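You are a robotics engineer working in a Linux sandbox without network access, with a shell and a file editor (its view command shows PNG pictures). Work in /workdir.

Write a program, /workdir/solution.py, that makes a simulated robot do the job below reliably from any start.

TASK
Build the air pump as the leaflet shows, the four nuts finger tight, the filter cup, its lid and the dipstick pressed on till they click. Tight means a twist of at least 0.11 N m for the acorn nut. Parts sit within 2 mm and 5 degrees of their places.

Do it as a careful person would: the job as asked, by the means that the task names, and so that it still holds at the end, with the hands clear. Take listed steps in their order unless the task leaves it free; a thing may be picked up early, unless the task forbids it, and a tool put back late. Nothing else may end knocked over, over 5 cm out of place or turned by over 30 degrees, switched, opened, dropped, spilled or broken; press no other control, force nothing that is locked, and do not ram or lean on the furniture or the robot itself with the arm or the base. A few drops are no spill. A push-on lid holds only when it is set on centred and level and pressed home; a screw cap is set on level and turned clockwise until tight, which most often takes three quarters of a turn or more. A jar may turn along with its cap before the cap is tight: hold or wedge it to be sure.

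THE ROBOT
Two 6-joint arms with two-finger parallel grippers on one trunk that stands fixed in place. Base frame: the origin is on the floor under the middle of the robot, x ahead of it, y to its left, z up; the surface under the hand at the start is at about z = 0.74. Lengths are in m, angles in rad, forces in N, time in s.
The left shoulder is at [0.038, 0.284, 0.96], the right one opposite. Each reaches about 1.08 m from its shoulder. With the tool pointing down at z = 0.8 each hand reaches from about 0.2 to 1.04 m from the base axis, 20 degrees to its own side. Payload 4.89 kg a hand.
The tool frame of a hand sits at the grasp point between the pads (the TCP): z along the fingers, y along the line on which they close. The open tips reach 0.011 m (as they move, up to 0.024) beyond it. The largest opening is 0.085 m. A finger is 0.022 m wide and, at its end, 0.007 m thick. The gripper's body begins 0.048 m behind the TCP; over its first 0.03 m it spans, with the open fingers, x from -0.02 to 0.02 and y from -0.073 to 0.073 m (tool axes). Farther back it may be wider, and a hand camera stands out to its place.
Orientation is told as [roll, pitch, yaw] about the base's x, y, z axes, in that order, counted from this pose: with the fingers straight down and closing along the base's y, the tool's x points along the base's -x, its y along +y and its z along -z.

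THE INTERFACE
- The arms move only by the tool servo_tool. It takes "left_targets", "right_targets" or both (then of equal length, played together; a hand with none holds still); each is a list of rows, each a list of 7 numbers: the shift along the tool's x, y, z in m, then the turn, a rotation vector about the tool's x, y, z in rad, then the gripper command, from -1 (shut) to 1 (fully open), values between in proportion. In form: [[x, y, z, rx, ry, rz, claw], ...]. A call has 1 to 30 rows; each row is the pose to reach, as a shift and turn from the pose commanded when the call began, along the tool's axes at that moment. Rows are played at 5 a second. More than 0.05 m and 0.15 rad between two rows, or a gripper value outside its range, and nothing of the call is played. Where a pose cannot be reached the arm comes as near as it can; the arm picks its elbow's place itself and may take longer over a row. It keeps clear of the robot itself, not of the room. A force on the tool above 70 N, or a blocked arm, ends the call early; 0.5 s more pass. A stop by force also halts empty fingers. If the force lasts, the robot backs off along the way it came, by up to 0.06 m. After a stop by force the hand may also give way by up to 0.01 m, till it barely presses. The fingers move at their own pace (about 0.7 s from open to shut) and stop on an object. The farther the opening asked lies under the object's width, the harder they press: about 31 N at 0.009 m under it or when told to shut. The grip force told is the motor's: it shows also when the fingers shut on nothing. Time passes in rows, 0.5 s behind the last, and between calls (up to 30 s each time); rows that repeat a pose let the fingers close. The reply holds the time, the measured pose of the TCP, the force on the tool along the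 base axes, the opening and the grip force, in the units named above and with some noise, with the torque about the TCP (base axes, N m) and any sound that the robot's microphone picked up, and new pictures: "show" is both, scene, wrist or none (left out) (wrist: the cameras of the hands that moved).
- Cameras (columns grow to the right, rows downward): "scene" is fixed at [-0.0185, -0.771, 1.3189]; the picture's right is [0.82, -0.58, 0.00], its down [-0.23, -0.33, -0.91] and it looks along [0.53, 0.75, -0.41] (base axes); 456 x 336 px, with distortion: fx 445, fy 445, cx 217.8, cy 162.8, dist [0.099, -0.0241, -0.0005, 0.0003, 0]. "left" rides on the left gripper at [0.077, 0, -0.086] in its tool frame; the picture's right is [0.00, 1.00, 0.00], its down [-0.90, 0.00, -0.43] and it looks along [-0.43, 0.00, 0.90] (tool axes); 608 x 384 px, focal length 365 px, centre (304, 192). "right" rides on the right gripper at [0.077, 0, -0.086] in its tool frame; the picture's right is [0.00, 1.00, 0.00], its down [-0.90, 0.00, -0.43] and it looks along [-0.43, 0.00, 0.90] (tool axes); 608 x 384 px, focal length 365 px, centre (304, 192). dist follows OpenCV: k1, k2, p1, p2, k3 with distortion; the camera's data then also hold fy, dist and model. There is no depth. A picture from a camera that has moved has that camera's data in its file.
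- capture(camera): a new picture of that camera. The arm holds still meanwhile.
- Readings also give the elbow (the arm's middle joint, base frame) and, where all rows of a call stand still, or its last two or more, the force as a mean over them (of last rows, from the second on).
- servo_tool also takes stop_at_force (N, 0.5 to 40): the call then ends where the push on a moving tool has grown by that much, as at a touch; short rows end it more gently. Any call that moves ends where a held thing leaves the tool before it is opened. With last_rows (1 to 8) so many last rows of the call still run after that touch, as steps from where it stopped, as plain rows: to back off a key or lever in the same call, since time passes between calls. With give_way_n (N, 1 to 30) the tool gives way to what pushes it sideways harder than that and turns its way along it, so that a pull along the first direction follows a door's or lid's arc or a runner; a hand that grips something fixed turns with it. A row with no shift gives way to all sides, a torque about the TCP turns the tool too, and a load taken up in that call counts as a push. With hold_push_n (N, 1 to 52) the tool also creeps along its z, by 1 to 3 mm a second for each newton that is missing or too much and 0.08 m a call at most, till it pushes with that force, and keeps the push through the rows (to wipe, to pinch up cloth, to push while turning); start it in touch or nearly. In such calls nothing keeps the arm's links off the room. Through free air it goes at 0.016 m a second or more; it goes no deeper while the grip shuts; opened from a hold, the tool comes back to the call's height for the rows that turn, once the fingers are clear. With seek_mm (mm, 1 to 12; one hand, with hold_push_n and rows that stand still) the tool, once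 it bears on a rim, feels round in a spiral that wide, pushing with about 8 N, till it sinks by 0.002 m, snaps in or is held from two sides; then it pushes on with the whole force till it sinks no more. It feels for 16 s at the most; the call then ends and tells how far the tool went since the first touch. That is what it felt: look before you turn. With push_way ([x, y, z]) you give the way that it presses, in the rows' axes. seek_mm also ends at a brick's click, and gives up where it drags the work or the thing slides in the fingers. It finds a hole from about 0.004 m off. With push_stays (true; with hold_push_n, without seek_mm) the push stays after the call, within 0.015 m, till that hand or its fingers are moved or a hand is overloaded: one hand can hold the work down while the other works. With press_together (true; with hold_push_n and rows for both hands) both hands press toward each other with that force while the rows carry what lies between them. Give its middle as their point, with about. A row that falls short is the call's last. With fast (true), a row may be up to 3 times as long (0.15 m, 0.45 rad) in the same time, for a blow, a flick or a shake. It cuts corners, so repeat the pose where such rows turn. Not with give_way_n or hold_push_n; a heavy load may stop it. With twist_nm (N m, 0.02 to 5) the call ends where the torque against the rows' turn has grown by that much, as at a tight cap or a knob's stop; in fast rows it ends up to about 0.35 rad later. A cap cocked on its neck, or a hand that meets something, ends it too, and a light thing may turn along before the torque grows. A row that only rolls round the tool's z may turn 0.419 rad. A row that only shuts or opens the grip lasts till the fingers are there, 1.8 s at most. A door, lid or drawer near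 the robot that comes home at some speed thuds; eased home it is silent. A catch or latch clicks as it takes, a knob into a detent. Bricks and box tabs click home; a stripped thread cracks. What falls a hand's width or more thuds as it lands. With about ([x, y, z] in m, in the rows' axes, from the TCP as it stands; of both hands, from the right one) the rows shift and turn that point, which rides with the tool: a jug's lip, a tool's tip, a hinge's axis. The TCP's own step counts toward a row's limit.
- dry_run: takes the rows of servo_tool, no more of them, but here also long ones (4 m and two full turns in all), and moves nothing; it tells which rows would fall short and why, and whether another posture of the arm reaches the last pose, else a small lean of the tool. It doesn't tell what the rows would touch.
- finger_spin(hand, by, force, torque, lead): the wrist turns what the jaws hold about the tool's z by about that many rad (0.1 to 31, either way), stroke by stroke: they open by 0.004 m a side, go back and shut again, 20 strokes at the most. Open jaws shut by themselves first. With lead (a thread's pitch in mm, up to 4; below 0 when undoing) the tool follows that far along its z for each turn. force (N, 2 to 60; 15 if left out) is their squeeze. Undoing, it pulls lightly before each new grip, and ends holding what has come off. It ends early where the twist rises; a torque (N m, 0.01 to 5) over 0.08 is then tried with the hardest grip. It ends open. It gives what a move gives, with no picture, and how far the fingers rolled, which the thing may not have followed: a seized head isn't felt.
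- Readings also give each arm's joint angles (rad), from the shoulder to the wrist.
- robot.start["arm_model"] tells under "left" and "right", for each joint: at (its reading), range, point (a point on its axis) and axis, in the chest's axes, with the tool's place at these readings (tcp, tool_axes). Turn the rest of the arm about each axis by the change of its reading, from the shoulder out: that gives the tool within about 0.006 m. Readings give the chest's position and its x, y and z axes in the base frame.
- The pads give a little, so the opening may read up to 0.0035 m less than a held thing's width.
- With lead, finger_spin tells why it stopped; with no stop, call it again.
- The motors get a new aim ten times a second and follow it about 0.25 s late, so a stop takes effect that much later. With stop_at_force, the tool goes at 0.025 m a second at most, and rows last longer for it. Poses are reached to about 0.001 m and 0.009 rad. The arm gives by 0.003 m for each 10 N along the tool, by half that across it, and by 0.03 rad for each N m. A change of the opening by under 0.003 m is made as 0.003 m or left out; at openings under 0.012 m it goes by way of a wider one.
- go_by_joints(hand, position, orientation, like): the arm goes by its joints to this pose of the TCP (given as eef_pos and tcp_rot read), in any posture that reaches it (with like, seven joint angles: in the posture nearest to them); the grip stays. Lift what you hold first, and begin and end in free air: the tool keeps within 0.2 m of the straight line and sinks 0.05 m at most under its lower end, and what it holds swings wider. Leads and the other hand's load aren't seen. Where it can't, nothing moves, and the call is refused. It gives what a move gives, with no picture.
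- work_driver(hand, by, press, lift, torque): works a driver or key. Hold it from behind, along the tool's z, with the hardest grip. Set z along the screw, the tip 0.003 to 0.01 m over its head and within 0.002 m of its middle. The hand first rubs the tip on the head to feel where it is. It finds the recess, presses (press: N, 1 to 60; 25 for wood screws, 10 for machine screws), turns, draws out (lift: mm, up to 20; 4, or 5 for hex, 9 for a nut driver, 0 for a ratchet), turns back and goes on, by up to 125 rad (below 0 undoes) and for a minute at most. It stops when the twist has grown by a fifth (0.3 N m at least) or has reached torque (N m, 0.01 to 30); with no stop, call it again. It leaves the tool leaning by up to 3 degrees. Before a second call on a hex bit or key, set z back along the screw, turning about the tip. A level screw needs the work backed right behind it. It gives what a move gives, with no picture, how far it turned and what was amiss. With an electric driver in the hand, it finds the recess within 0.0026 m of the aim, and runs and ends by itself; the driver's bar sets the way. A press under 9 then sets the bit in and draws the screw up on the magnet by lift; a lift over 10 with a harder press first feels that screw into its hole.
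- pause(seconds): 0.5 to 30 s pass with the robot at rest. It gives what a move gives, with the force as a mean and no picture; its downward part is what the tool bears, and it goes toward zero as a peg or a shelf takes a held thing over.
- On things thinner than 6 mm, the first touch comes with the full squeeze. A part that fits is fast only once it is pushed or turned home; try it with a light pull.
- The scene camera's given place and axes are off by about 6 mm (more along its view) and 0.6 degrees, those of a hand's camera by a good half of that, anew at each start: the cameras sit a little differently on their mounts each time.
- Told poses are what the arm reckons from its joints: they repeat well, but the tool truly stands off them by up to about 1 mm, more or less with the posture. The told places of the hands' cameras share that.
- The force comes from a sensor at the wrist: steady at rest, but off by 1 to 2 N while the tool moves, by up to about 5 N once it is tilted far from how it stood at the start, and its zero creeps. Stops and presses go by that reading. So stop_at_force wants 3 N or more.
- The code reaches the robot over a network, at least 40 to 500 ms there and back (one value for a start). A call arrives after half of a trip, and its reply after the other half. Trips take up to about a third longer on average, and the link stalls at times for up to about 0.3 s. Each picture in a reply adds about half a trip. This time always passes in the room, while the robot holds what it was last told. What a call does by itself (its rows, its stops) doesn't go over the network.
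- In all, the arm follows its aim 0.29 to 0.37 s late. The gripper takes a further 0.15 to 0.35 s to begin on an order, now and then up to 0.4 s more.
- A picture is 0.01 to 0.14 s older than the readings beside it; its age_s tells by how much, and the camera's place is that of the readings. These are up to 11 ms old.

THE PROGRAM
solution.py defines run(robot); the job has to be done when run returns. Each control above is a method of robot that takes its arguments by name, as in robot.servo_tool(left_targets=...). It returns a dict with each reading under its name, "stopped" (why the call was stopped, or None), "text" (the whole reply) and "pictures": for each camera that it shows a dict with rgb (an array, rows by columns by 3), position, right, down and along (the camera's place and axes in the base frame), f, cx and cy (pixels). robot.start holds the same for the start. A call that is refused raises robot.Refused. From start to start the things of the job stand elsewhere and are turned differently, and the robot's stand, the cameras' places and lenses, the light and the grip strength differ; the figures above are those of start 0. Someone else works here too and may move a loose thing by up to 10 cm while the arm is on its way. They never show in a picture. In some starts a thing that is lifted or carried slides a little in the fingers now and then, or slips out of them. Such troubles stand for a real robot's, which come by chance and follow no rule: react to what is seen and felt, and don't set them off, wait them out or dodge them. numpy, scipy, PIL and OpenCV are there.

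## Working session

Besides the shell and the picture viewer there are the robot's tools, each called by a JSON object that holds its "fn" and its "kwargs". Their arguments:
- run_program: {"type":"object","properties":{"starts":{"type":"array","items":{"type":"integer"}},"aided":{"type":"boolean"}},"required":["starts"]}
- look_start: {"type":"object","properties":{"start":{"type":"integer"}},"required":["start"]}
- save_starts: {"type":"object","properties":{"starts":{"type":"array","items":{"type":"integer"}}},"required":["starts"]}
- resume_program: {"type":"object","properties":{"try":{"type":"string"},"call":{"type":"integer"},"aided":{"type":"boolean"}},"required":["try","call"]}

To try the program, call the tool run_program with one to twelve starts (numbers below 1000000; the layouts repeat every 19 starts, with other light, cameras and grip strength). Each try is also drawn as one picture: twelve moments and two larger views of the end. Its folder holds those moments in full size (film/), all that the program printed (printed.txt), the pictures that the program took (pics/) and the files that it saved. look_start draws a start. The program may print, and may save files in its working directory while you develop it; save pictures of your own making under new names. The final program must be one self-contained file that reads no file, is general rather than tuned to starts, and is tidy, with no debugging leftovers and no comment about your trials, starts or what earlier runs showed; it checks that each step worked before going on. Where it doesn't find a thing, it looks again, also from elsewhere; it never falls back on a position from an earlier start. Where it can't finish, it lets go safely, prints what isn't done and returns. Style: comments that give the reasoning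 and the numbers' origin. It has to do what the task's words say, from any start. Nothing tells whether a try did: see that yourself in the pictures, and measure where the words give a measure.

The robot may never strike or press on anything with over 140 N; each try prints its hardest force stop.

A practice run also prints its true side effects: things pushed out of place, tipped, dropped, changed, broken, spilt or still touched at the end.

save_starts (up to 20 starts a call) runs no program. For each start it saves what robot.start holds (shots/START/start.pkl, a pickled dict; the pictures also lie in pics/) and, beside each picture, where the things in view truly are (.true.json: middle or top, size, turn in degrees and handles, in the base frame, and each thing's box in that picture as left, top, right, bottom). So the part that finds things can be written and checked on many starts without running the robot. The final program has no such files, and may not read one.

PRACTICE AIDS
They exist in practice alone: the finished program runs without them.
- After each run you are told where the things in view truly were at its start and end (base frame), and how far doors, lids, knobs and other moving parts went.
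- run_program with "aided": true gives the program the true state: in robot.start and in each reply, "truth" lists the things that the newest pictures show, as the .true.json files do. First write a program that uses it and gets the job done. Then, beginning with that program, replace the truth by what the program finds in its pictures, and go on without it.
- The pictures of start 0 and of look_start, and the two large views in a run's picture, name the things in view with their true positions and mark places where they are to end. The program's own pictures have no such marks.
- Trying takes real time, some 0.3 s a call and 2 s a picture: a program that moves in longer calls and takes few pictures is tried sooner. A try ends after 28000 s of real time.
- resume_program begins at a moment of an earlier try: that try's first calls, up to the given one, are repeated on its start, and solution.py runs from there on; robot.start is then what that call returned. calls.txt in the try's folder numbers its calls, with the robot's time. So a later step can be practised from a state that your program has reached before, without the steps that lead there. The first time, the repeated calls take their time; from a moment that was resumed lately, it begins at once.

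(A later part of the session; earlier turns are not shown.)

```bash
cd /workdir; cat dev/log.py dev/resume.py dev/mkresume.py dev/plan.py dev/build.py; tail -30 solution.py; ls runs
```

```text
# ---- development harness ----
import pickle, time, traceback, gzip
_log=open('log.txt','w',buffering=1); _J=[None]; _pics=[]; _truth={}
np.set_printoptions(precision=1,suppress=True,linewidth=200)
def _t():
    j=_J[0]; return max(a.reply['time_s'] for a in j.arms) if j else 0
def L(*a): print('%7.1f'%_t(),*a,file=_log)
def _loc(p):
    b=_J[0].bench; return b.local(p) if b else np.array(p)*1000
def _fr(f):
    if f is None: return 'None'
    return '%s yaw%.0f tilt%.1f'%(_loc(f[:3,3]),bearing(f[:3,0])/DEG,angle_between(f[:3,2],UP)/DEG)
def _tl(f): return '%s side%.0f lean%.0f'%(_loc(f[:3,3]),bearing(f[:3,0])/DEG,angle_between(f[:3,2],-UP)/DEG)
def _true(kind,frame,reply=None):
    T=[t for t in (reply or _J[0].busy.reply).get('truth') or [] if kind.name in t['name']]
    if not T: return 'truth -'
    c=apply(frame,(kind.shape.corners.min(0)+kind.shape.corners.max(0))/2)
    t=min(T,key=lambda t:np.linalg.norm(c-t['centre'])); return 'err%s tilt%s'%((c-t['centre'])*1000,t['tilt'])
def _wrap(owner,name,after=None,before=None):
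    f=owner[name] if isinstance(owner,dict) else getattr(owner,name)
    def g(*a,**k):
        if before: before(*a,**k)
        t=time.process_time()
        try: r=f(*a,**k)
        except Exception as e:
            L('  !',name,type(e).__name__,e); raise
        if after:
            s=after(r,*a,**k)
            if s is not None: L(name,s,'[%.1fs]'%(time.process_time()-t) if time.process_time()-t>1 else '')
        return r
    if isinstance(owner,dict): owner[name]=g
    else: setattr(owner,name,g)
def _note(r,arm,reply):
    if (reply.get('stopped') and 'changed by' not in str(reply['stopped'])) or reply.get('heard') or 'fingers rolled' in reply:
        return '%s stopped=%s heard=%s rolled=%s at %s gap %.1f'%(arm.name,reply.get('stopped'),reply.get('heard'),reply.get('fingers rolled'),_loc(arm.measured[:3,3]),arm.gap*1000)
_wrap(Arm,'note',_note)
def _play(r,arm,poses,**o):
    if 'hold_push_n' in o:
        said=[l for l in arm.reply['text'].split('\n') if not l.startswith(('left_','right_','chest','time_s','truth'))]
        return '%s F%s at %s %s'%({k:v for k,v in o.items() if k!='push_way'},np.array(arm.reading('ft_force')),_loc(arm.measured[:3,3]),' | '.join(said)[:300])
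_wrap(Arm,'play',_play)
def _pic(v,arm):
    import inspect
    tag=[f.function for f in inspect.stack(0) if f.function in ('look_in_hand','take','seen_on','fetch','find','survey','find_pump')][0]
    j=_J[0]; v.number=len(_pics); p=dict(arm.reply['pictures'][arm.name])
    _pics.append(dict(tag=tag,hand=arm.name,pic=p,position=arm.measured[:3,3],gap=arm.gap,mount=arm.mount,truth=arm.reply.get('truth'),t=_t(),seat=getattr(j,'_seat',None),
        held=None if not j.held else (j.held.kind.name,j.hold.tool,j.hold.rough),pump=j.bench.pump if j.bench else None))
_wrap(Arm,'picture',_pic)
_wrap(Arm,'feel',lambda r,arm,s,f,**k:'%s by %.1f -> %s F%s'%(r,np.linalg.norm(s)*1000,_loc(arm.measured[:3,3]),np.array(arm.reading('ft_force'))))
_wrap(Arm,'grip',lambda r,arm,o:'ask %.1f gap %.1f force %.0f'%(o*1000,arm.gap*1000,arm.reading('gripper_force')))
_wrap(Arm,'settle',lambda r,arm,g,**k:'left %s'%((g[:3,3]-arm.measured[:3,3])*1000))
_wrap(Arm,'ease',lambda r,arm:'F%s at %s'%(np.array(arm.reading('mean force'))-arm.unloaded,_loc(arm.measured[:3,3])))
_wrap(Job,'find_pump',lambda r,j:_fr(r))
def _dump(j):
    b=j.bench
    return dict(pump=b.pump,fittings=b.fittings,loose=[(p.kind.name,p.frame,p.score) for p in b.loose],built=[(p.kind.name,p.frame) for p in b.built],
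                arms=[dict(mount=a.mount,offset=a.offset,aim=a.aim,opening=a.opening) for a in j.arms],busy=j.busy and j.busy.name)
def _survey(r,j):
    pickle.dump(dict(_dump(j),start={k:v for k,v in j.robot.start.items() if k!='pictures'}),open('bench.pkl','wb'))
    return 'pump %s yaw %.2f offsets %s found %d missing %s weak %s'%(j.bench.pump[:3,3]*1000,bearing(j.bench.pump[:3,0])/DEG,[a.offset*1000 for a in j.arms],len(j.bench.loose),
        [k.name for k in KINDS if sum(p.kind is k for p in j.bench.loose)<k.count],[(p.kind.name,round(p.score,2)) for p in j.bench.loose if p.score<.6])
_wrap(Job,'survey',_survey)
def _begin(j,seat):
    j._seat=(seat.kind.name,seat.frame); L('=====',seat.kind.name,'calls',_calls[0]); _states.append(dict(_dump(j),call=_calls[0],name=seat.kind.name)); pickle.dump(_states,open('states.pkl','wb'))
    if seat.kind.name==STOP_AT: raise Failed('stop')
_states=[]; _calls=[0]
_wrap(Job,'install',None,_begin)
def _choose(r,j,parts,seat):
    t,p,s=r
    if not t: return 'NONE '+_fr(p.frame)
    return '%s %s straight=%s cost %.1f open %.0f pick %s place %s'%(t.arm.name,'rough'*t.hold.rough,s,t.cost,t.opening*1000,_tl(p.frame@t.hold.tool),_tl(t.goal@t.hold.tool))
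_wrap(Job,'choose',_choose)
_wrap(Job,'update',lambda r,j,p,v:'#%d %s score %.2f %s'%(v[-1].number,_fr(p.frame),p.score,_true(p.kind,p.frame)))
def _inf(r,kind,frame,view):
    d=inverse(view.tool)@r@inverse(inverse(view.tool)@frame); w=kind.waist*MM*UP
    return '#%d moved(tool) %s rot %s support %.2f (was %.2f) %s'%(view.number,(apply(r,w)-apply(frame,w))@view.tool[:3,:3]*1000,rotation_vector(d[:3,:3])/DEG,view.support(kind.shape,r),view.support(kind.shape,frame),_true(kind,r))
_wrap(globals(),'in_fingers',_inf)
_wrap(Job,'lower',lambda r,j,seat,goal:'%s lacking %.1f goal over seat %.1f'%(r,((j.busy.measured@inverse(j.hold.tool))[2,3]-goal[2,3])*1000,(goal[2,3]-seat.frame[2,3])*1000))
_wrap(Job,'screw_on',lambda r,j,seat:str(r))
_wrap(Job,'tamp',lambda r,j,seat:str(r))
_wrap(Job,'put_down',lambda r,j,g:_fr(j.bench.loose[-1].frame))
_wrap(Job,'find',lambda r,j,k:None); _wrap(Job,'recover',lambda r,j:'ok')
_wrap(Job,'seen_on',lambda r,j,seat:'#%d %s seat:%s'%(len(_pics)-1,r and 'off %s tilt %.1f'%((r.frame[:3,3]-seat.frame[:3,3])*1000,angle_between(r.frame[:3,2],UP)/DEG),_true(seat.kind,seat.frame)))
_init=Job.__init__
def _init2(self,robot): _init(self,robot); _J[0]=self
Job.__init__=_init2
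class _Counted:
    def __init__(s,r): s._r=r
    def __getattr__(s,n):
        f=getattr(s._r,n)
        if n in ('servo_tool','finger_spin','pause','capture','go_by_joints'):
            def g(*a,**k): _calls[0]+=1; return f(*a,**k)
            return g
        return f
_run=run
STOP_AT=None
def run(robot):
    try: _run(_Counted(robot))
    except Exception: L(traceback.format_exc()); print(traceback.format_exc()[-600:])
    L('end, cpu %.0f calls %d pics %d'%(time.process_time(),_calls[0],len(_pics)))
    pickle.dump(_pics,open('pics.pkl','wb'))
# ---- resume from a logged state ----
import base64
_S=pickle.loads(base64.b64decode(RESUME))
_run3=run
def run(robot):
    class R:
        start={**_S['start'],**robot.start}
        def __getattr__(s,n): return getattr(robot,n)
    K={k.name:k for k in KINDS}; todo=[Part(K[n],f) for n,f in _S['built']]; _calls[0]=_S['call']
    def survey(j):
        j.bench=Bench(_S['pump']); j.bench.fittings=_S['fittings']; j.bench.loose=[Part(K[n],f,s) for n,f,s in _S['loose']]
        for a,d in zip(j.arms,_S['arms']): a.mount,a.offset,a.aim,a.opening=d['mount'],d['offset'],d['aim'],d['opening']; a.sureness=3
        j.busy=[a for a in j.arms if a.name==_S['busy']][0]
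        pickle.dump(dict(_dump(j),start=_S['start']),open('bench0.pkl','wb'))
    Job.survey=survey; inst=Job.install
    def install(j,seat):
        if not todo: return inst(j,seat)
        j.bench.built.append(todo.pop(0)); return j.bench.built[-1].frame
    Job.install=install
    _run3(R())
"""mkresume.py RUN KIND [nth] [stop kind]: builds solution.py to resume there, prints the call number"""
import sys,pickle,base64,glob; sys.path.insert(0,'/workdir/dev'); import build
run,kind=sys.argv[1:3]; nth=int(sys.argv[3]) if len(sys.argv)>3 else 0
S=[s for s in pickle.load(open('/workdir/runs/%s/states.pkl'%run,'rb')) if s['name']==kind][nth]
B=pickle.load(open(glob.glob('/workdir/runs/%s/bench*.pkl'%run)[0],'rb')); S['start']=B['start']; S['fittings']=B['fittings']
open('/workdir/dev/_state.py','w').write('RESUME=%r\nSTOP_AT=%r\n'%(base64.b64encode(pickle.dumps(S)),sys.argv[4] if len(sys.argv)>4 else None))
open('/workdir/solution.py','w').write(build.source(['/workdir/dev/%s.py'%n for n in ('log','_state','resume')])); print('call',S['call'])
"""kinematic dry run of the whole job on a saved bench"""
from env import *
import types
def load(path):
    D=pickle.load(open(path,'rb')); robot=types.SimpleNamespace(start=D['start'],Refused=KeyError)
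    j=Job(robot); j.bench=Bench(D['pump']); j.bench.fittings=D['fittings']; K={k.name:k for k in KINDS}
    F=list(D['fittings'])
    if len(F)==13:
        foot=F[-5][0]@pose((-.099,0,-.002))
        F[-4:-2]=[block(foot @ pose((0.038, 0, 0.27), turn(y=-30 * DEG)), (-8, 12), (-220, 220), (-320, 6))]+[block(foot @ pose(axes=turn(y=15 * DEG)), (7, 100), (y - 8, y + 8), (0, 230)) for y in (125, -125)]
    j.bench.fittings=F
    j.bench.loose=[Part(K[n],f,s) for n,f,s in D['loose']]
    for a,d in zip(j.arms,D['arms']): a.mount,a.aim,a.opening=d['mount'],d['aim'],d['opening']
    for a in j.arms: a.aim=pose((0.35,0.7*a.side,1.12),tool_axes(np.pi))
    j.busy=[a for a in j.arms if a.name==D['busy']][0]; return j
J=[None]; TIME=[0]
def play(self,poses,**o):
    self.aim=poses[-1]; TIME[0]+=.2*len(poses)+.9
    assert all(self.joints(p) is not None for p in poses), 'unreachable'
    return False
Arm.play=play; Arm.measured=property(lambda s:getattr(s,'aim',np.eye(4))); Arm.gap=property(lambda s:getattr(s,'fake',.085))
def grip(s,o): s.fake=o+.01 if o<s.opening else o; s.opening=min(o,OPEN)
Arm.grip=grip; Arm.force=lambda s:np.zeros(3)
Arm.picture=lambda s:types.SimpleNamespace(mask_fingers=lambda:None,eye=(s.aim@s.mount)[:3,3])
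Job.update=lambda *a:None; Job.look_in_hand=lambda s:None
def seen_on(s,seat):
    assert s.glance(apply(seat.frame,seat.kind.height*UP),0.17,tilt=30); return Part(seat.kind,seat.frame)
Job.seen_on=seen_on
def lower(s,seat,goal): s.busy.play([goal@s.hold.tool]); s.busy.sounds.append('snap'); return True
Job.lower=lower
def screw_on(s,seat): s.held=s.busy.load=None; s.busy.opening=.022; s.busy.move(shifted(s.busy.aim,.025*UP)); return True
Job.screw_on=screw_on
def feel(s,shift,f): s.play([shifted(s.aim,shift*(0.55 if abs(shift[2]+.02)<1e-9 else 1))]); return False
Arm.feel=feel
_c=Job.choose; N=[0]
def choose(s,parts,seat):
    t0=time.time(); r=t,p,st=_c(s,parts,seat); N[0]+=1
    tl=lambda f:'side%4.0f lean%3.0f'%(bearing(f[:3,0])/DEG,angle_between(f[:3,2],-UP)/DEG)
    if not t: print('  NONE',p.kind.name,s.bench.local(p.waist).round())
    elif N[0]%2==0 and (VERBOSE or t.cost>(4.5 if st else 7.5)): print('  %-15s %s %-5s %s cost %.1f open %2.0f pick %s %s place %s %s %.1fs'%(p.kind.name,'seat ' if st else 'bench',t.arm.name,'rough'*t.hold.rough,t.cost,t.opening/MM,s.bench.local(p.waist).round(),tl(p.frame@t.hold.tool),'+%.0f'%((t.goal[2,3]-seat.frame[2,3])/MM) if st else s.bench.local(t.goal[:3,3]).round(),tl(t.goal@t.hold.tool),time.time()-t0),flush=True)
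    return r
Job.choose=choose
def find(s,kind):
    p=[p for p in s.bench.loose if p.kind is kind]
    if not p: raise Failed('missing '+kind.name)
    return p
Job.find=find
_tr=Arm.travel
def travel(s,goal,solids):
    try: _tr(s,goal,solids)
    except Mishap:
        hand=gripper_balls(s.opening)+([] if s.load is None else [s.load]); print('  NOWAY',s.name,s.aim[:3,3],goal[:3,3],s.joints(s.aim),s.joints(goal))
        if VERBOSE:
            for t in (s.aim,goal): print('   ',[round(solids.clearance(moved_balls(t,g))/MM,1) for g in hand],s.clearance(t,[],solids)/MM,'up',[round(s.clearance(shifted(t,h*UP),hand,solids)/MM,1) for h in (0,.01,.02,.04,.08,.13,.2,.3)],'back',[round(s.clearance(backed(t,h),hand,solids)/MM,1) for h in (.01,.02,.04,.08,.13,.2,.3)])
        raise
Arm.travel=travel
VERBOSE='-v' in sys.argv
def one(path):
    import io,contextlib
    out=io.StringIO()
    with contextlib.redirect_stdout(out):
        j=load(glob.glob('/workdir/runs/%s/bench.pkl'%path)[0]); t=time.time(); print(path,j.bench.pump[:2,3]); TIME[0]=N[0]=0
        try: j.build(); j.withdraw()
        except Failed as e: print('  FAILED',e)
        print('  cpu %.0f sim %.0f transfers %d'%(time.time()-t,TIME[0],N[0]//2))
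if __name__=='__main__':
    from multiprocessing import Pool
    paths=[a for a in sys.argv[1:] if a!='-v']
    if paths==['all']: paths=list({int(p.split('start')[1].split('/')[0])%19:p.split('/')[3] for p in sorted(glob.glob('/workdir/runs/*/bench.pkl'))}.values())
    with Pool(2) as p:
        for o in p.imap(one,paths): print(o,end='',flush=True)
import glob,sys
def source(extra=()):
    parts=[open(p).read().strip('\n') for p in sorted(glob.glob('/workdir/src/*.py'))+list(extra)]
    return '\n\n\n'.join(parts)+'\n'
if __name__=='__main__':
    open('/workdir/solution.py','w').write(source(['/workdir/dev/'+a+'.py' for a in sys.argv[1:]]))
    try: _run(_Counted(robot))
    except Exception: L(traceback.format_exc()); print(traceback.format_exc()[-600:])
    L('end, cpu %.0f calls %d pics %d'%(time.process_time(),_calls[0],len(_pics)))
    pickle.dump(_pics,open('pics.pkl','wb'))


RESUME=b'gASVcDUAAAAAAAB9lCiMBHB1bXCUjBZudW1weS5fY29yZS5tdWx0aWFycmF5lIwMX3JlY29uc3RydWN0lJOUjAVudW1weZSMB25kYXJyYXmUk5RLAIWUQwFilIeUUpQoSwFLBEsEhpRoBYwFZHR5cGWUk5SMAmY4lImIh5RSlChLA4wBPJROTk5K/////0r/////SwB0lGKJQ4Cpflj2///vP265jRBs2yi/AAAAAAAAAADEdovS0hfmP1i5jRBs2yg/qn5Y9v//7z8AAAAAAAAAADL91uB9Pp4/AAAAAAAAAAAAAAAAAAAAAAAAAAAAAPA/vz+hba+y5z8AAAAAAAAAAAAAAAAAAAAAAAAAAAAAAAAAAAAAAADwP5R0lGKMCGZpdHRpbmdzlF2UKGgEaAdLAIWUaAmHlFKUKEsBSwRLBIaUaA6MAmY4lImIh5RSlChLA2gSTk5OSv////9K/////0sAdJRiiUOAhFQJ+v//7z+qEEe0S4kjvwAAAAAAAAAA9JDUiaTX5T+rEEe0S4kjP4RUCfr//+8/AAAAAAAAAABqmLPWZjzSPwAAAAAAAAAAAAAAAAAAAAAAAAAAAADwP0Hfu5yM1+c/AAAAAAAAAAAAAAAAAAAAAAAAAAAAAAAAAAAAAAAA8D+UdJRiaARoB0sAhZRoCYeUUpQoSwFLA4WUaB6JQxjD9Shcj8K1Pylcj8L1KLw/PN9PjZducj+UdJRiRwAAAAAAAAAAh5RoBGgHSwCFlGgJh5RSlChLAUsESwSGlGgeiUOAC53B1P//7z9DSABY0U06vwAAAAAAAAAA5inl0I6I5z9DSABY0U06PwudwdT//+8/AAAAAAAAAACxHwWYD4rLvwAAAAAAAAAAAAAAAAAAAAAAAAAAAADwP0Hfu5yM1+c/AAAAAAAAAAAAAAAAAAAAAAAAAAAAAAAAAAAAAAAA8D+UdJRiaARoB0sAhZRoCYeUUpQoSwFLA4WUaB6JQxj6fmq8dJOYPwAAAAAAAMA/PN9PjZducj+UdJRiRwAAAAAAAAAAh5RoBGgHSwCFlGgJh5RSlChLAUsESwSGlGgeiUOAC53B1P//7z9DSABY0U06vwAAAAAAAAAA5amtpDqI5z9DSABY0U06PwudwdT//+8/AAAAAAAAAADy9Ai5hXq9vwAAAAAAAAAAAAAAAAAAAAAAAAAAAADwPzXdkBV2/uc/AAAAAAAAAAAAAAAAAAAAAAAAAAAAAAAAAAAAAAAA8D+UdJRiaARoB0sAhZRoCYeUUpQoSwFLA4WUaB6JQxj6fmq8dJN4P/h+arx0k3g/i2zn+6nxgj+UdJRiRz94k3S8an76h5RoBGgHSwCFlGgJh5RSlChLAUsESwSGlGgeiUOAC53B1P//7z9DSABY0U06vwAAAAAAAAAA5mnJumSI5z9DSABY0U06PwudwdT//+8/AAAAAAAAAAAVzUQ6qSPFvwAAAAAAAAAAAAAAAAAAAA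AAAAAAAADwPzXdkBV2/uc/AAAAAAAAAAAAAAAAAAAAAAAAAAAAAAAAAAAAAAAA8D+UdJRiaARoB0sAhZRoCYeUUpQoSwFLA4WUaB6JQxj6fmq8dJN4P/x+arx0k3g/i2zn+6nxgj+UdJRiRz94k3S8an76h5RoBGgHSwCFlGgJh5RSlChLAUsESwSGlGgeiUOAC53B1P//7z9DSABY0U06vwAAAAAAAAAA5inl0I6I5z9DSABY0U06PwudwdT//+8/AAAAAAAAAACxHwWYD4rLvwAAAAAAAAAAAAAAAAAAAAAAAAAAAADwPzXdkBV2/uc/AAAAAAAAAAAAAAAAAAAAAAAAAAAAAAAAAAAAAAAA8D+UdJRiaARoB0sAhZRoC< truncated 2792 characters >B6F68E/lHSUYkcAAAAAAAAAAIeUZYwFbG9vc2WUXZQojA5maWx0ZXIgZWxlbWVudJRoBGgHSwCFlGgJh5RSlChLAUsESwSGlGgRiUOAAAAAAAAA8D8AAAAAAAAAAAAAAAAAAAAAkXTqS8ZZ6T8AAAAAAAAAAAAAAAAAAPA/AAAAAAAAAADjPpNgIDOavwAAAAAAAAAAAAAAAAAAAAAAAAAAAADwP8u7d2TmtOc/AAAAAAAAAAAAAAAAAAAAAAAAAAAAAAAAAAAAAAAA8D+UdJRiRz/tk8AewaRch5SMCWFjb3JuIG51dJRoBGgHSwCFlGgJh5RSlChLAUsESwSGlGgRiUOAus7rqRC75D86XK1IreOKPAwESriBYOi/fUs2zgtO5j8MBEq4gWDov+Oz4/8H3oY8uc7rqRC75L+nuIjSVvzBvwAAAAAAAAAAAAAAAAAA8D8HXBQzJqaRPHcpwbf27+c/AAAAAAAAAAAAAAAAAAAAAAAAAAAAAAAAAAAAAAAA8D+UdJRiRz/qYYjOCFmvh5Ro4GgEaAdLAIWUaAmHlFKUKEsBSwRLBIaUaBGJQ4DMAJ79PjPXv/CG8TjWcpC8/GdCVs3S7T/yGUP/PAzjP/xnQlbN0u0/wKDF/l2XebzLAJ79PjPXP5b/3xCojsi/AAAAAAAAAAAAAAAAAADwPwdcFDMmppE8q0CG3MDw5z8AAAAAAAAAAAAAAAAAAAAAAAAAAAAAAAAAAAAAAADwP5R0lGJHP+o//BD78sCHlGjgaARoB0sAhZRoCYeUUpQoSwFLBEsEhpRoEYlDgBxYRkStIuI/+XCBGAUVjTw3cO2xZl3qv8ZF7iGDgOY/OHDtsWZd6r+KNXAqKwGEPB1YRkStIuK/+6AaK4pe1b8AAAAAAAAAAAAAAAAAAPA/B1wUMyamkTxkgNVvF/TnPwAAAAAAAAAAAAAAAAAAAAAAAAAAAAAAAAAAAAAAAPA/lHSUYkc/6jKXXkWIKYeUaOBoBGgHSwCFlGgJh5RSlChLAUsESwSGlGgRiUOAW8HG0ZGV7b98xVgtmeh6vMh/aOX3ZNg/r7TOLKyx6D/Lf2jl92TYP9QpuKwQUZC8W8HG0ZGV7T/HLXzi8s/EvwAAAAAAAAAAAAAAAAAA8D8HXBQzJqaRPMrHaNj+7+c/AAAAAAAAAAAAAAAAAAAAAAAAAAAAAAAAAAAAAAAA8D+UdJRiRz/p7EEKJi2ch5SMCGRpcHN0aWNrlGgEaAdLAIWUaAmHlFKUKEsBSwRLBIaUaBGJQ4DT0eMRN9fev9IfAqrp7Y68dObtExwK7D9Ap8NPDf/iP3bm7RMcCuw/gdn5f3YCgbzU0eMRN9fePxfVxgp0MtW/AAAAAAAAAAAAAAAAAADwPwdcFDMmppE8LkkttO8N6D8AAAAAAAAAAAAAAAAAAAAAAAAAAAAAAAAAAAAAAADwP5R0lGJHP+m63MowljCHlIwKZmlsdGVyIGxpZJRoBGgHSwCFlGgJh5RSlChLAUsESwSGlGgRiUOAAAAAAAAA8D8AAAAAAAAAAAAAAAAAAAAAY12tbV7s5j8AAAAAAAAAAAAAAAAAAPA/AAAAAAAAAAD9D0G3jujbvwAAAAAAAAAAAAAAAAAAAAAAAAAAAADwPwDlJD/7uec/AAAAAAAAAAAAAAAAAAAAAAAAAAAAAAAAAAAAAAAA8D+UdJRiRz/pf6IDtPiXh5SMCmZpbHRlciBjdXCUaARoB0sAhZRoCYeUUpQoSwFLBEsEhpRoEYlDgAAAAAAAAPA/AAAAAAAAAAAAAAAAAAAAAPEq4whXM+E/AAAAAAAAAAAAAAAAAADwPwAAAAAAAAAA0ZogJ6u4wb8AAAAAAAAAAAAAAAAAAAAAAAAAAAAA8D94Nrci2a/nPwAAAAAAAAAAAAAAAAAAAAAAAAAAAAAAAAAAAAAAAPA/lHSUYkc/5pAqKYFSOIeUZYwFYnVpbHSUXZQojAtiYXNlI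Gdhc2tldJRoBGgHSwCFlGgJh5RSlChLAUsESwSGlGgRiUOAOwyHGQL/7z/iR9MaYCKMP6p6U9Xy7n2/INtA6IkV5j9mNIyjTR+Mv15B0IM5/+8//OHjo/jlSz9sWzXqphieP7PNgsN8+n0/gykEtk+bSL9Gmhg9x//vP4DeMVKJZ+o/AAAAAAAAAAAAAAAAAAAAAAAAAAAAAAAAAAAAAAAA8D+UdJRihpSMD2Zpbm5lZCBjeWxpbmRlcpRoBGgHSwCFlGgJh5RSlChLAUsESwSGlGgRiUOA8Ytpp+D/7z/qixTDGjR0v2cFomTWUmO/2TigQqMb5j9BZJIM80d0P56WpLuh/+8/BK6Yt1OPgD/Yhi3aHzmeP2J0Yx/5/mI/Ey4vG2OVgL9fnWGbtf/vP9eRlfstduo/AAAAAAAAAAAAAAAAAAAAAAAAAAAAAAAAAAAAAAAA8D+UdJRihpSMDWNvcHBlciBnYXNrZXSUaARoB0sAhZRoCYeUUpQoSwFLBEsEhpRoEYlDgASGnJ3O/+8/bgQZ+1S1ez9D4WKTNu1SvzE64l3GFuY/9o5EXsC7e78Hh9WRsf/vP3nRYOT/CXa/j5YiRDbwnT/4KAuYXVRSP8cBU3oREnY/PM8yPuD/7z9YoZH8QF7sPwAAAAAAAAAAAAAAAAAAAAAAAAAAAAAAAAAAAAAAAPA/lHSUYoaUjAt2YWx2ZSBwbGF0ZZRoBGgHSwCFlGgJh5RSlChLAUsESwSGlGgRiUOATd7Aatr/7z/5bXNUEWR3Pz3VBQf6cV2/Ypv71Q8Z5j8Tc3QsHFl3v1aX2Q27/+8/Ers5hSWfdz/ChMwdNw6eP/RgwJ7c+10/8S660UuUd78A4yi92f/vPxSwJM5Kauw/AAAAAAAAAAAAAAAAAAAAAAAAAAAAAAAAAAAAAAAA8D+UdJRihpSMDGludGFrZSB2YWx2ZZRoBGgHSwCFlGgJh5RSlChLAUsESwSGlGgRiUOAs2Xa4q7/7z8JEugnV+EYv4sZRqDsAoK/sIy5LiEa5j9v8vb0rXcMv9j2CjjS/u8/E41nmgJfkb+0NAmuPAulPy4cjd0aA4I/Bx7unfZekT9fCh4bgf7vP7w1k+Lnhew/AAAAAAAAAAAAAAAAAAAAAAAAAAAAAAAAAAAAAAAA8D+UdJRihpSMDG91dGxldCB2YWx2ZZRoBGgHSwCFlGgJh5RSlChLAUsESwSGlGgRiUOAN14P8sD/7z9YhVoMqJ4wP+MI1XDZvn+/UBUjRk8Z5j84l/M1sEUxv0UTFzP+/+8/6m0OA7MHVb88qoj1SQiSPy/RpkaAvn8/Vrqo1RoQVT9I6QtJv//vP4oYK+aTiOw/AAAAAAAAAAAAAAAAAAAAAAAAAAAAAAAAAAAAAAAA8D+UdJRihpSMC2hlYWQgZ2Fza2V0lGgEaAdLAIWUaAmHlFKUKEsBSwRLBIaUaBGJQ4BlYd5t8//vP4Y9zC2c82k/5N7FABzlVr8tap5/sBvmP7lt5l888mm/PwOkP/X/7z+HvUWbWdw+P5K0hl5eCZ4/uq4GFVbrVj8yF9xEDJI+v07lS7j9/+8/zK6I+bOv7D8AAAAAAAAAAAAAAAAAAAAAAAAAAAAAAAAAAAAAAADwP5R0lGKGlIwNY3lsaW5kZXIgaGVhZJRoBGgHSwCFlGgJh5RSlChLAUsESwSGlGgRiUOA/nWJaOX/7z9FA3YypWJyv0A91b3Es2I/zPiNg5gZ5j+7QkI3oF1yP95WEU7m/+8/gOr9TvsuYT9ID3fZexOeP0iITIV0x2K/V/v4WXUZYb/rzM7r9f/vPwA8sroItuw/AAAAAAAAAAAAAAAAAAAAAAAAAAAAAAAAAAAAAAAA8D+UdJRihpSMBndhc2hlcpRoBGgHSwCFlGgJh5RSlChLAUsESwSGlGgRiUOAUTldwf//7z9GRi4tKxo3v4BmhEfapDU/gx9Mlaq55j+ROYFURAY3P9yn02Ty/+8/mFDFS1RebT9XfgF6lAavP4plcuQEujW/OxphxxVebb/nUK5o8v/vP/zp1AUdlu0/AAAAAAAAAAAAAAAAAAAAAAAAAAAAAAAAAAAAAAAA8D+UdJRihpRqVwEAAGgEaAdLAIWUaAmHlFKUKEsBSwRLBIaUaBGJQ4Dyu1fc+//vPwATOFYf5Se/WLE4ByA1YD+PICtCF3nlP6fCG6XnICg/ZwxJHf//7z8aWhNY9oBNv0mGjIEDnFi/G3uhdMc0YL8EgrKnAIRNP0hPpQv7/+8/z297jS2K7T8AAAAAAAAAAAAAAAAAAAAAAAAAAAAAAAAAAAAAAADwP5R0lGKGlGpXAQAAaARoB0sAhZRoCYeUUpQoSwFLBEsEhpRoEYlDgJWSNLW8/+8/Swwo/tILM79mH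wHWOmWAv8Pi2kTTt+Y/XbVbqpmIMj8Z1rXp/v/vP10Z5pCQBlC/Ocq+v9a5WL8NubJuYGWAP+lFSd/f+U8/eYMMy7v/7z/Way+nfZDtPwAAAAAAAAAAAAAAAAAAAAAAAAAAAAAAAAAAAAAAAPA/lHSUYoaUalcBAABoBGgHSwCFlGgJh5RSlChLAUsESwSGlGgRiUOACQTOPf7/7z9GjgVdTPAiv8oYdKbXFVU/s9NswcJ15T+xCYe5TIUjPxfpBX3z/+8/1D4sxGRFbL/rJDOBxAavP7SRYv23E1W/B0fbHMpFbD+jLmLG8f/vP6yr+X8alO0/AAAAAAAAAAAAAAAAAAAAAAAAAAAAAAAAAAAAAAAA8D+UdJRihpRljARhcm1zlF2UKH2UKIwFbW91bnSUaARoB0sAhZRoCYeUUpQoSwFLBEsEhpRoEYlDgCsEmAYiYlq/4PBitqXY7L9MyP55cLTbv+NfKNJ9YrM/3sMppOv/7z9C77a1t29qv+rfksXsk2g/8Xe7UlsdVz+lQJOOv8xwv5RZJpZKtNu/z+kdQp7Y7D/vrUKgr3q0vwAAAAAAAAAAAAAAAAAAAAAAAAAAAAAAAAAAAAAAAPA/lHSUYowGb2Zmc2V0lGgEaAdLAIWUaAmHlFKUKEsBSwOFlGgRiUMYAAAAAAAAAAAAAAAAAAAAAAAAAAAAAAAAlHSUYowDYWltlGgEaAdLAIWUaAmHlFKUKEsBSwRLBIaUaBGJQ4AQcobq///vv6nwn37iNiq/CxeqJuI2Kj/35GGh1jTTPxf7qSbiNiq/VDhD9f//7z9qD6ZSJIeNPgPnjCjtjeI/2RigfuI2Kr/iQs7WwCiIPlQ4Q/X//++/JSh+jLnr8T8AAAAAAAAAAAAAAAAAAAAAAAAAAAAAAAAAAAAAAADwP5R0lGKMB29wZW5pbmeURz+YXwb2lEZzdX2UKGp3AQAAaARoB0sAhZRoCYeUUpQoSwFLBEsEhpRoEYlDgFZVBcMuJWA/aTPfeiLp7L/Mqk3DVW/bv4KaWj0HLbM/AwDUf/r/7z+no3M1Kq9iP/EvScxIcSu/RNdo4oV6Yr+0YKUOLx5TP6FE9FBPb9u/8Hbw7ybp7D89EWya9gO1vwAAAAAAAAAAAAAAAAAAAAAAAAAAAAAAAAAAAAAAAPA/lHSUYmp+AQAAaARoB0sAhZRoCYeUUpQoSwFLA4WUaBGJQxgAuPaW9wY8PwD4Mue76xq/AFAn/48hLT+UdJRiaoUBAABoBGgHSwCFlGgJh5RSlChLAUsESwSGlGgRiUOAjODVt7Z2J7+ST+Xc///vv/EqseGOlzQ/B4N9oUNl5T+yWpCpNebvv1rMCgO+pyo/V7YrkTFMtD/aZOekw3GyP0PHWI0yTLS/3YPqPdWYM79paB2aNebvv1JtT/gAFPA/AAAAAAAAAAAAAAAAAAAAAAAAAAAAAAAAAAAAAAAA8D+UdJRiaowBAABHP5hfBvaURnN1ZYwEYnVzeZSMBXJpZ2h0lIwEY2FsbJRNAgGMBG5hbWWUaOCMBXN0YXJ0lH2UKIwHc3RvcHBlZJROjAR0ZXh0lFi8AgAAdGltZV9zOiAwLjAKbGVmdF9lZWZfcG9zOiBbMC42MzM4LCAwLjIxNTYsIDEuMTA3XQpsZWZ0X3RjcF9yb3Q6IFswLjAsIDAuMCwgMC4wXQpsZWZ0X2Z0X2ZvcmNlOiBbMC4wLCAwLjAsIDAuMF0KbGVmdF93cmlzdF90b3JxdWU6IFswLjAsIDAuMCwgMC4wXQpsZWZ0X2Zpbmdlcl9nYXA6IDAuMDg1MgpsZWZ0X2dyaXBwZXJfZm9yY2U6IDAuMApsZWZ0X2pvaW50IGFuZ2xlczogWzAuMTIsIDAuMjQ0LCAwLjAsIDEuMzg4LCAxLjYzMiwgMS41NzEsIDAuMTJdCmxlZnRfZWxib3c6IFswLjE2MDksIDAuNDAxLCAxLjM3MjJdCnJpZ2h0X2VlZl9wb3M6IFswLjU3NjksIC0wLjE4MDIsIDEuMTUwMl0KcmlnaHRfdGNwX3JvdDogWzAuMCwgMC4wLCAwLjBdCnJpZ2h0X2Z0X2ZvcmNlOiBbMC4wLCAwLjAsIDAuMF0KcmlnaHRfd3Jpc3RfdG9ycXVlOiBbMC4wLCAwLjAsIDAuMF0KcmlnaHRfZmluZ2VyX2dhcDogMC4wODUyCnJpZ2h0X2dyaXBwZXJfZm9yY2U6IDAuMApyaWdodF9qb2ludCBhbmdsZXM6IFswLjE5NywgMC4xNDcsIDAuMCwgMS4zOTUsIDEuNTQxLCAxLjU3MSwgMC4xOTddCnJpZ2h0X2VsYm93OiBbMC4xMTkxLCAtMC40MDA5LCAxLjM4MDFdCmNoZXN0IHBvc2l0aW9uOiBbM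C4wLCAwLjAwMDIsIDAuOTU5OV0KY2hlc3QgYXhlczogW1sxLjAsIC0wLjAwMDQsIDAuMF0sIFswLjAwMDQsIDEuMCwgMC4wXSwgWzAuMCwgMC4wLCAxLjBdXZSMBnRpbWVfc5RHAAAAAAAAAACMDGxlZnRfZWVmX3Bvc5RdlChHP+RIFvAGjblHP8uYx+KCQLhHP/G2RaHKwINljAxsZWZ0X3RjcF9yb3SUXZQoRwAAAAAAAAAARwAAAAAAAAAARwAAAAAAAAAAZYwNbGVmdF9mdF9mb3JjZZRdlChHAAAAAAAAAABHAAAAAAAAAABHAAAAAAAAAABljBFsZWZ0X3dyaXN0X3RvcnF1ZZRdlChHAAAAAAAAAABHAAAAAAAAAABHAAAAAAAAAABljA9sZWZ0X2Zpbmdlcl9nYXCURz+1z6rNnoPkjBJsZWZ0X2dyaXBwZXJfZm9yY2WURwAAAAAAAAAAjBFsZWZ0X2pvaW50IGFuZ2xlc5RdlChHP764UeuFHrhHP887ZFocrAhHAAAAAAAAAABHP/Y1P3ztkWhHP/ocrAgxJulHP/ki0OVgQYlHP764UeuFHrhljApsZWZ0X2VsYm93lF2UKEc/xJhfBvaURkc/2an752yLREc/9fSH/Lkjo2WMDXJpZ2h0X2VlZl9wb3OUXZQoRz/idfb9If8uR7/HEMspXp4bRz/yZzgdfb9IZYwNcmlnaHRfdGNwX3JvdJRdlChHAAAAAAAAAABHAAAAAAAAAABHAAAAAAAAAABljA5yaWdodF9mdF9mb3JjZZRdlChHAAAAAAAAAABHAAAAAAAAAABHAAAAAAAAAABljBJyaWdodF93cmlzdF90b3JxdWWUXZQoRwAAAAAAAAAARwAAAAAAAAAARwAAAAAAAAAAZYwQcmlnaHRfZmluZ2VyX2dhcJRHP7XPqs2eg+SME3JpZ2h0X2dyaXBwZXJfZm9yY2WURwAAAAAAAAAAjBJyaWdodF9qb2ludCBhbmdsZXOUXZQoRz/JN0vGp++eRz/C0OVgQYk3RwAAAAAAAAAARz/2UeuFHrhSRz/4p++dsi0ORz/5ItDlYEGJRz/JN0vGp++eZYwLcmlnaHRfZWxib3eUXZQoRz++fVZs9B8hR7/ZqFh5Pdl/Rz/2FOO801qGZYwOY2hlc3QgcG9zaXRpb26UXZQoRwAAAAAAAAAARz8qNuLrHEMtRz/ut4A0bcXWZYwKY2hlc3QgYXhlc5RdlChdlChHP/AAAAAAAABHvzo24uscQy1HAAAAAAAAAABlXZQoRz86NuLrHEMtRz/wAAAAAAAARwAAAAAAAAAAZV2UKEcAAAAAAAAAAEcAAAAAAAAAAEc/8AAAAAAAAGVljAV0cnV0aJRdlCh9lCiMBG5hbWWUjAtiYXNlIGdhc2tldJSMBmNlbnRyZZRdlChHP+ci0OVgQYlHP8yLQ5WBBiVHP+hiTdLxqfxljARzaXpllF2UKEc/tP3ztkWhy0c/rbItDlYEGUc/YGJN0vGp/GWMA3lhd5RHwFeAAAAAAACMBHRpbHSUSwCMCmZvb3RfdG9wX3qUXZQoRz/oWhysCDEnRz/oYk3S8an8ZXV9lChq0AEAAIwNY29wcGVyIGdhc2tldJRq0gEAAF2UKEc/5GJN0vGp/Ec/1aHKwIMSb0c/6GJN0vGp/GVq1AEAAF2UKEc/tP3ztkWhy0c/rbItDlYEGUc/YGJN0vGp/GVq1gEAAEfAVoAAAAAAAGrXAQAASwBq2AEAAF2UKEc/6FocrAgxJ0c/6GJN0vGp/GV1fZQoatABAACMC2hlYWQgZ2Fza2V0lGrSAQAAXZQoRz/nXCj1wo9cRz/V41P3ztkXRz/oYk3S8an8ZWrUAQAAXZQoRz+0/fO2RaHLRz+tsi0OVgQZRz9gYk3S8an8ZWrWAQAAR8BWgAAAAAAAatcBAABLAGrYAQAAXZQoRz/oWhysCDEnRz/oYk3S8an8ZXV9lChq0AEAAIwLdmFsdmUgcGxhdGWUatIBAABdlChHP+RR64UeuFJHP80OVgQYk3VHP+h64UeuFHtlatQBAABdlChHP7T987ZFoctHP62yLQ5WBBlHP4BiTdLxqfxlatYBAABHwFaAAAAAAABq1wEAAEsAatgBAABdlChHP+haHKwIMSdHP+ibpeNT989ldX2UKGrQAQAAjA9maW5uZWQgY3lsaW5kZXKUatIBAABdlChHP+HCj1wo9cNHP7hR64UeuFJHP+ij1wo9cKRlatQBAABdlChHP7T987ZFoctHP62yLQ5WBBlHP664UeuFHrhlatYBAABHQEYAAAAAAABq1wEAAEsAatgBAABdlChHP+euFHrhR65HP+mZmZmZmZpldX2UKGrQAQAAjAxpbnRha2Ugd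mFsdmWUatIBAABdlChHP+N0vGp++dtHv5qfvnbItDlHP+fvnbItDlZlatQBAABdlChHP5FocrAgxJxHP5FocrAgxJxHP5BiTdLxqfxlatYBAABHwGHgAAAAAABq1wEAAEsAatgBAABdlChHP+euFHrhR65HP+gxJul41P5ldX2UKGrQAQAAjAxvdXRsZXQgdmFsdmWUatIBAABdlChHP+AgxJul41RHv8rAgxJul41HP+fvnbItDlZlatQBAABdlChHP5FocrAgxJxHP5FocrAgxJxHP5BiTdLxqfxlatYBAABHwDQAAAAAAABq1wEAAEsAatgBAABdlChHP+euFHrhR65HP+gxJul41P5ldX2UKGrQAQAAjA1jeWxpbmRlciBoZWFklGrSAQAAXZQoRz/ggxJul41QRz/UvGp++dsjRz/oMSbpeNT+ZWrUAQAAXZQoRz+5WBBiTdLyRz+tsi0OVgQZRz+g5WBBiTdMZWrWAQAAR0BVAAAAAAAAatcBAABLAGrYAQAAXZQoRz/nrhR64UeuRz/ovGp++dsjZXV9lChq0AEAAIwLc3R1ZCB3YXNoZXKUatIBAABdlChHP+eFHrhR64VHv71wo9cKPXFHP+hR64UeuFJlatQBAABdlChHP5FocrAgxJxHP5FocrAgxJxHP2BiTdLxqfxlatYBAABHwFaAAAAAAABq1wEAAEsAatgBAABdlChHP+hJul41P31HP+haHKwIMSdldX2UKGrQAQAAjAtzdHVkIHdhc2hlcpRq0gEAAF2UKEc/54UeuFHrhUe/xR64UeuFH0c/6FHrhR64UmVq1AEAAF2UKEc/kWhysCDEnEc/kWhysCDEnEc/YGJN0vGp/GVq1gEAAEfAVoAAAAAAAGrXAQAASwBq2AEAAF2UKEc/6Em6XjU/fUc/6FocrAgxJ2V1fZQoatABAACMC3N0dWQgd2FzaGVylGrSAQAAXZQoRz/nhR64UeuFR7/LhR64UeuFRz/oUeuFHrhSZWrUAQAAXZQoRz+RaHKwIMScRz+RaHKwIMScRz9gYk3S8an8ZWrWAQAAR8BWgAAAAAAAatcBAABLAGrYAQAAXZQoRz/oSbpeNT99Rz/oWhysCDEnZXV9lChq0AEAAIwLc3R1ZCB3YXNoZXKUatIBAABdlChHP+eFHrhR64VHv9D1wo9cKPZHP+hR64UeuFJlatQBAABdlChHP5FocrAgxJxHP5FocrAgxJxHP2BiTdLxqfxlatYBAABHwFaAAAAAAABq1wEAAEsAatgBAABdlChHP+hJul41P31HP+haHKwIMSdldX2UKGrQAQAAjA5maWx0ZXIgZWxlbWVudJRq0gEAAF2UKEc/6VgQYk3S8ke/mZmZmZmZmkc/6AgxJul41WVq1AEAAF2UKEc/nrhR64UeuEc/nrhR64UeuEc/l41P3ztkWmVq1gEAAEdAOgAAAAAAAGrXAQAASwBq2AEAAF2UKEc/564UeuFHrkc/6Gp++dsi0WV1fZQoatABAACMCWFjb3JuIG51dJRq0gEAAF2UKEc/5j1wo9cKPUe/1cKPXCj1w0c/5+dsi0OVgWVq1AEAAF2UKEc/kGJN0vGp/Ec/jKwIMSbpeUc/lHrhR64Ue2Vq1gEAAEfATAAAAAAAAGrXAQAAS1pq2AEAAF2UKEc/564UeuFHrkc/6CDEm6XjVGV1fZQoatABAACMCWFjb3JuIG51dJRq0gEAAF2UKEc/5gxJul41P0e/wtDlYEGJN0c/5+dsi0OVgWVq1AEAAF2UKEc/kGJN0vGp/Ec/jKwIMSbpeUc/lHrhR64Ue2Vq1gEAAEfASQAAAAAAAGrXAQAAS1pq2AEAAF2UKEc/564UeuFHrkc/6CDEm6XjVGV1fZQoatABAACMCWFjb3JuIG51dJRq0gEAAF2UKEc/6MzMzMzMzUe/w5WBBiTdL0c/5+dsi0OVgWVq1AEAAF2UKEc/kGJN0vGp/Ec/jKwIMSbpeUc/lHrhR64Ue2Vq1gEAAEdAY+AAAAAAAGrXAQAAS1pq2AEAAF2UKEc/564UeuFHrkc/6CDEm6XjVGV1ZYwJYXJtX21vZGVslH2UKIwEbGVmdJR9lCiMAmF0lF2UKEc/vr2QGOdXk0c/zztkWhysCEcAAAAAAAAAAEc/9jB/I8yN40c/+hoM8YAKfEc/+SFCb+cYqEc/vqagElme2GWMBXJhbmdllF2UKF2UKEfAB7yJ9AooeEdAB7yJ9AooeGVdlChHv/qHaews5GVHP/9GvOhTOxBlXZQoRwAAAAAAAAAARwAAAAAAAAAAZV2UKEc/od+5OJtSAEdABuYSg5BC2WVdlChHv/JuQ6p5u65HQBMPGp++dsllXZQoR8AHvIn0Cih4R0AHvIn0Cih4ZV2UK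EfACG9EkSmIkEdACG9EkSmIkGVljAVwb2ludJRdlChdlChHP664UeuFHrhHP9rhR64UeuFHAAAAAAAAAABlXZQoRz+mRaHKwIMSRz/SHKwIMSbpRwAAAAAAAAAAZV2UKEc/pkWhysCDEkc/0hysCDEm6UcAAAAAAAAAAGVdlChHP8Se7L+xW1dHP9mmtQsPJ7tHP9pkwvg3tKJlXZQoRz/hllK9PDYRRz/Wpkwvg3tKRz/Y47zTWoWIZV2UKEc/4RnOB19v0kc/zSiM5wOvuEc/2OO801qFiGVdlChHP+RHRTjvNNdHP8ufVZs9B8hHP9J9Vmz0HyFlZYwEYXhpc5RdlChdlChHAAAAAAAAAABHAAAAAAAAAABHv/AAAAAAAABlXZQoRz++pKjBVMmGRz/vxQSBbwBpRwAAAAAAAAAAZV2UKEcAAAAAAAAAAEcAAAAAAAAAAEcAAAAAAAAAAGVdlChHP76kqMFUyYZHP+/FBIFvAGlHAAAAAAAAAABlXZQoR7++pKjBVMmGR7/vxQSBbwBpRwAAAAAAAAAAZV2UKEc/78UEgW8AaUe/vqSowVTJhkc/QGJN0vGp/GVdlChHv0BiTdLxqfxHPyo24uscQy1HP/AAAAAAAABlZYwGc2xpZGVzlF2UKImJiYmJiYlljAN0Y3CUXZQoRz/kSBbwBo25Rz/Ln1WbPQfIRz/CzZ6D5CWvZYwJdG9vbF9heGVzlF2UKF2UKEe/8AAAAAAAAEc/M6kqMFUyYUe/QGJN0vGp/GVdlChHPzOpKjBVMmFHP/AAAAAAAABHvyo24uscQy1lXZQoRz9AYk3S8an8R78qNuLrHEMtR7/wAAAAAAAAZWV1jAVyaWdodJR9lChqKQIAAF2UKEc/yURnOB19v0c/wsmv4dp7C0cAAAAAAAAAAEc/9k0WM0gr6Uc/+KZML4N7Skc/+SH/Lkjop0c/yVVxS5y2hWVqKwIAAF2UKF2UKEfAB7yJ9AooeEdAB7yJ9AooeGVdlChHv/qHaews5GVHP/9GvOhTOxBlXZQoRwAAAAAAAAAARwAAAAAAAAAAZV2UKEc/od+5OJtSAEdABuYSg5BC2WVdlChHv/JuQ6p5u65HQBMPGp++dsllXZQoR8AHvIn0Cih4R0AHvIn0Cih4ZV2UKEfACG9EkSmIkEdACG9EkSmIkGVlajQCAABdlChdlChHP664UeuFHrhHv9rhR64UeuFHAAAAAAAAAABlXZQoRz+g2ETQE6kqR7/SOIZZSvTxRwAAAAAAAAAAZV2UKEc/oNhE0BOpKke/0jiGWUr08UcAAAAAAAAAAGVdlChHP76eGwiaAnVHv9moWHk92X9HP9rn1WbPQfJlXZQoRz/gHyEtdzGQR7/Uvg3tKIznRz/bqs2eg+QmZV2UKEc/3qSowVTJhke/yYk3S8an8Ec/26rNnoPkJmVdlChHP+J19v0h/y5Hv8cG9pRGc4JHP9VEZzgdfb9lZWo9AgAAXZQoXZQoRwAAAAAAAAAARwAAAAAAAAAARz/wAAAAAAAAZV2UKEe/yR0U47zTW0c/72ETQE6kqUcAAAAAAAAAAGVdlChHAAAAAAAAAABHAAAAAAAAAABHAAAAAAAAAABlXZQoR7/JHRTjvNNbRz/vYRNATqSpRwAAAAAAAAAAZV2UKEc/yR0U47zTW0e/72ETQE6kqUcAAAAAAAAAAGVdlChHv+9hE0BOpKlHv8kdFOO801tHAAAAAAAAAABlXZQoRwAAAAAAAAAARwAAAAAAAAAAR7/wAAAAAAAAZWVqRgIAAF2UKImJiYmJiYllakgCAABdlChHP+J19v0h/y5Hv8cG9pRGc4JHP8hYeT3Zf2NlakoCAABdlChdlChHv/AAAAAAAABHPzo24uscQy1HAAAAAAAAAABlXZQoRz86NuLrHEMtRz/wAAAAAAAARwAAAAAAAAAAZV2UKEcAAAAAAAAAAEcAAAAAAAAAAEe/8AAAAAAAAGVldXV1dS4='
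STOP_AT=None


# ---- resume from a logged state ----
import base64
_S=pickle.loads(base64.b64decode(RESUME))
_run3=run
def run(robot):
    class R:
        start={**_S['start'],**robot.start}
        def __getattr__(s,n): return getattr(robot,n)
    K={k.name:k for k in KINDS}; todo=[Part(K[n],f) for n,f in _S['built']]; _calls[0]=_S['call']
    def survey(j):
        j.bench=Bench(_S['pump']); j.bench.fittings=_S['fittings']; j.bench.loose=[Part(K[n],f,s) for n,f,s in _S['loose']]
        for a,d in zip(j.arms,_S['arms']): a.mount,a.offset,a.aim,a.opening=d['mount'],d['offset'],d['aim'],d['opening']; a.sureness=3
        j.busy=[a for a in j.arms if a.name==_S['busy']][0]
        pickle.dump(dict(_dump(j),start=_S['start']),open('bench0.pkl','wb'))
    Job.survey=survey; inst=Job.install
    def install(j,seat):
        if not todo: return inst(j,seat)
        j.bench.built.append(todo.pop(0)); return j.bench.built[-1].frame
    Job.install=install
    _run3(R())
002_start0
003_start0
004_start0
005_start0
006_start0
007_start0
008_start0
009_start0
010_start0
011_start0
012_start0
013_start3
014_start1
014_start11
014_start12
014_start17
014_start5
014_start6
014_start8
014_start9
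015_start2
016_start2
016_start4
016_start6
016_start7
017_start4
018_start0
018_start1
018_start10
018_start11
018_start12
018_start13
018_start14
018_start15
018_start3
018_start5
018_start8
018_start9
```

{"fn": "resume_program", "kwargs": {"try": "016_start7", "call": 258, "aided": true}}

```text
start 7: the program ran to its end; ended at 1247 s after 105 calls; force stops 0; side effects: none; picture: runs/019_start7/film.png
truly, at the start (base frame, m): base gasket middle [0.723, 0.223, 0.762], turned -94.0 degrees; copper gasket middle [0.637, 0.338, 0.762], turned -90.0 degrees; head gasket middle [0.73, 0.342, 0.762], turned -90.0 degrees; valve plate middle [0.635, 0.227, 0.765], turned -90.0 degrees; finned cylinder middle [0.555, 0.095, 0.77], turned 44.0 degrees; intake valve middle [0.608, -0.026, 0.748], turned -143.0 degrees; outlet valve middle [0.504, -0.209, 0.748], turned -20.0 degrees; cylinder head middle [0.516, 0.324, 0.756], turned 84.0 degrees; stud washer middle [0.735, -0.115, 0.76], turned -90.0 degrees; stud washer middle [0.735, -0.165, 0.76], turned -90.0 degrees; stud washer middle [0.735, -0.215, 0.76], turned -90.0 degrees; stud washer middle [0.735, -0.265, 0.76], turned -90.0 degrees; filter element middle [0.792, -0.025, 0.751], turned 26.0 degrees; acorn nut middle [0.695, -0.34, 0.747], turned -56.0 degrees; acorn nut middle [0.689, -0.147, 0.747], turned -50.0 degrees; acorn nut middle [0.775, -0.153, 0.747], turned 159.0 degrees
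truly, at the end (base frame, m): base gasket middle [0.69, 0.03, 0.826], turned -91.0 degrees; copper gasket middle [0.691, 0.029, 0.887], turned 90.0 degrees; head gasket middle [0.69, 0.029, 0.897], turned 90.0 degrees; valve plate middle [0.691, 0.029, 0.892], turned -90.0 degrees; finned cylinder middle [0.69, 0.03, 0.856], turned -90.0 degrees; intake valve middle [0.691, 0.041, 0.899], turned -69.0 degrees; cylinder head middle [0.69, 0.021, 0.914], turned -90.0 degrees; stud washer middle [0.671, 0.061, 0.925], turned 15.0 degrees; stud washer middle [0.71, 0.06, 0.924], turned 178.0 degrees; filter element middle [0.792, -0.025, 0.751], turned 26.0 degrees; acorn nut middle [0.71, -0.001, 0.936], turned 155.0 degrees; acorn nut middle [0.71, 0.061, 0.936], turned 165.0 degrees; acorn nut middle [0.775, -0.153, 0.747], turned 159.0 degrees; acorn nut middle [0.671, -0.001, 0.936], turned -15.0 degrees; filter cup middle [0.537, -0.138, 0.749], turned -66.0 degrees; filter lid middle [0.716, -0.436, 0.754], turned 115.0 degrees
Stopped: the acorn nut is on, but not fast.
Not fitted: acorn nut, filter cup, filter element, filter lid, dipstick.
```

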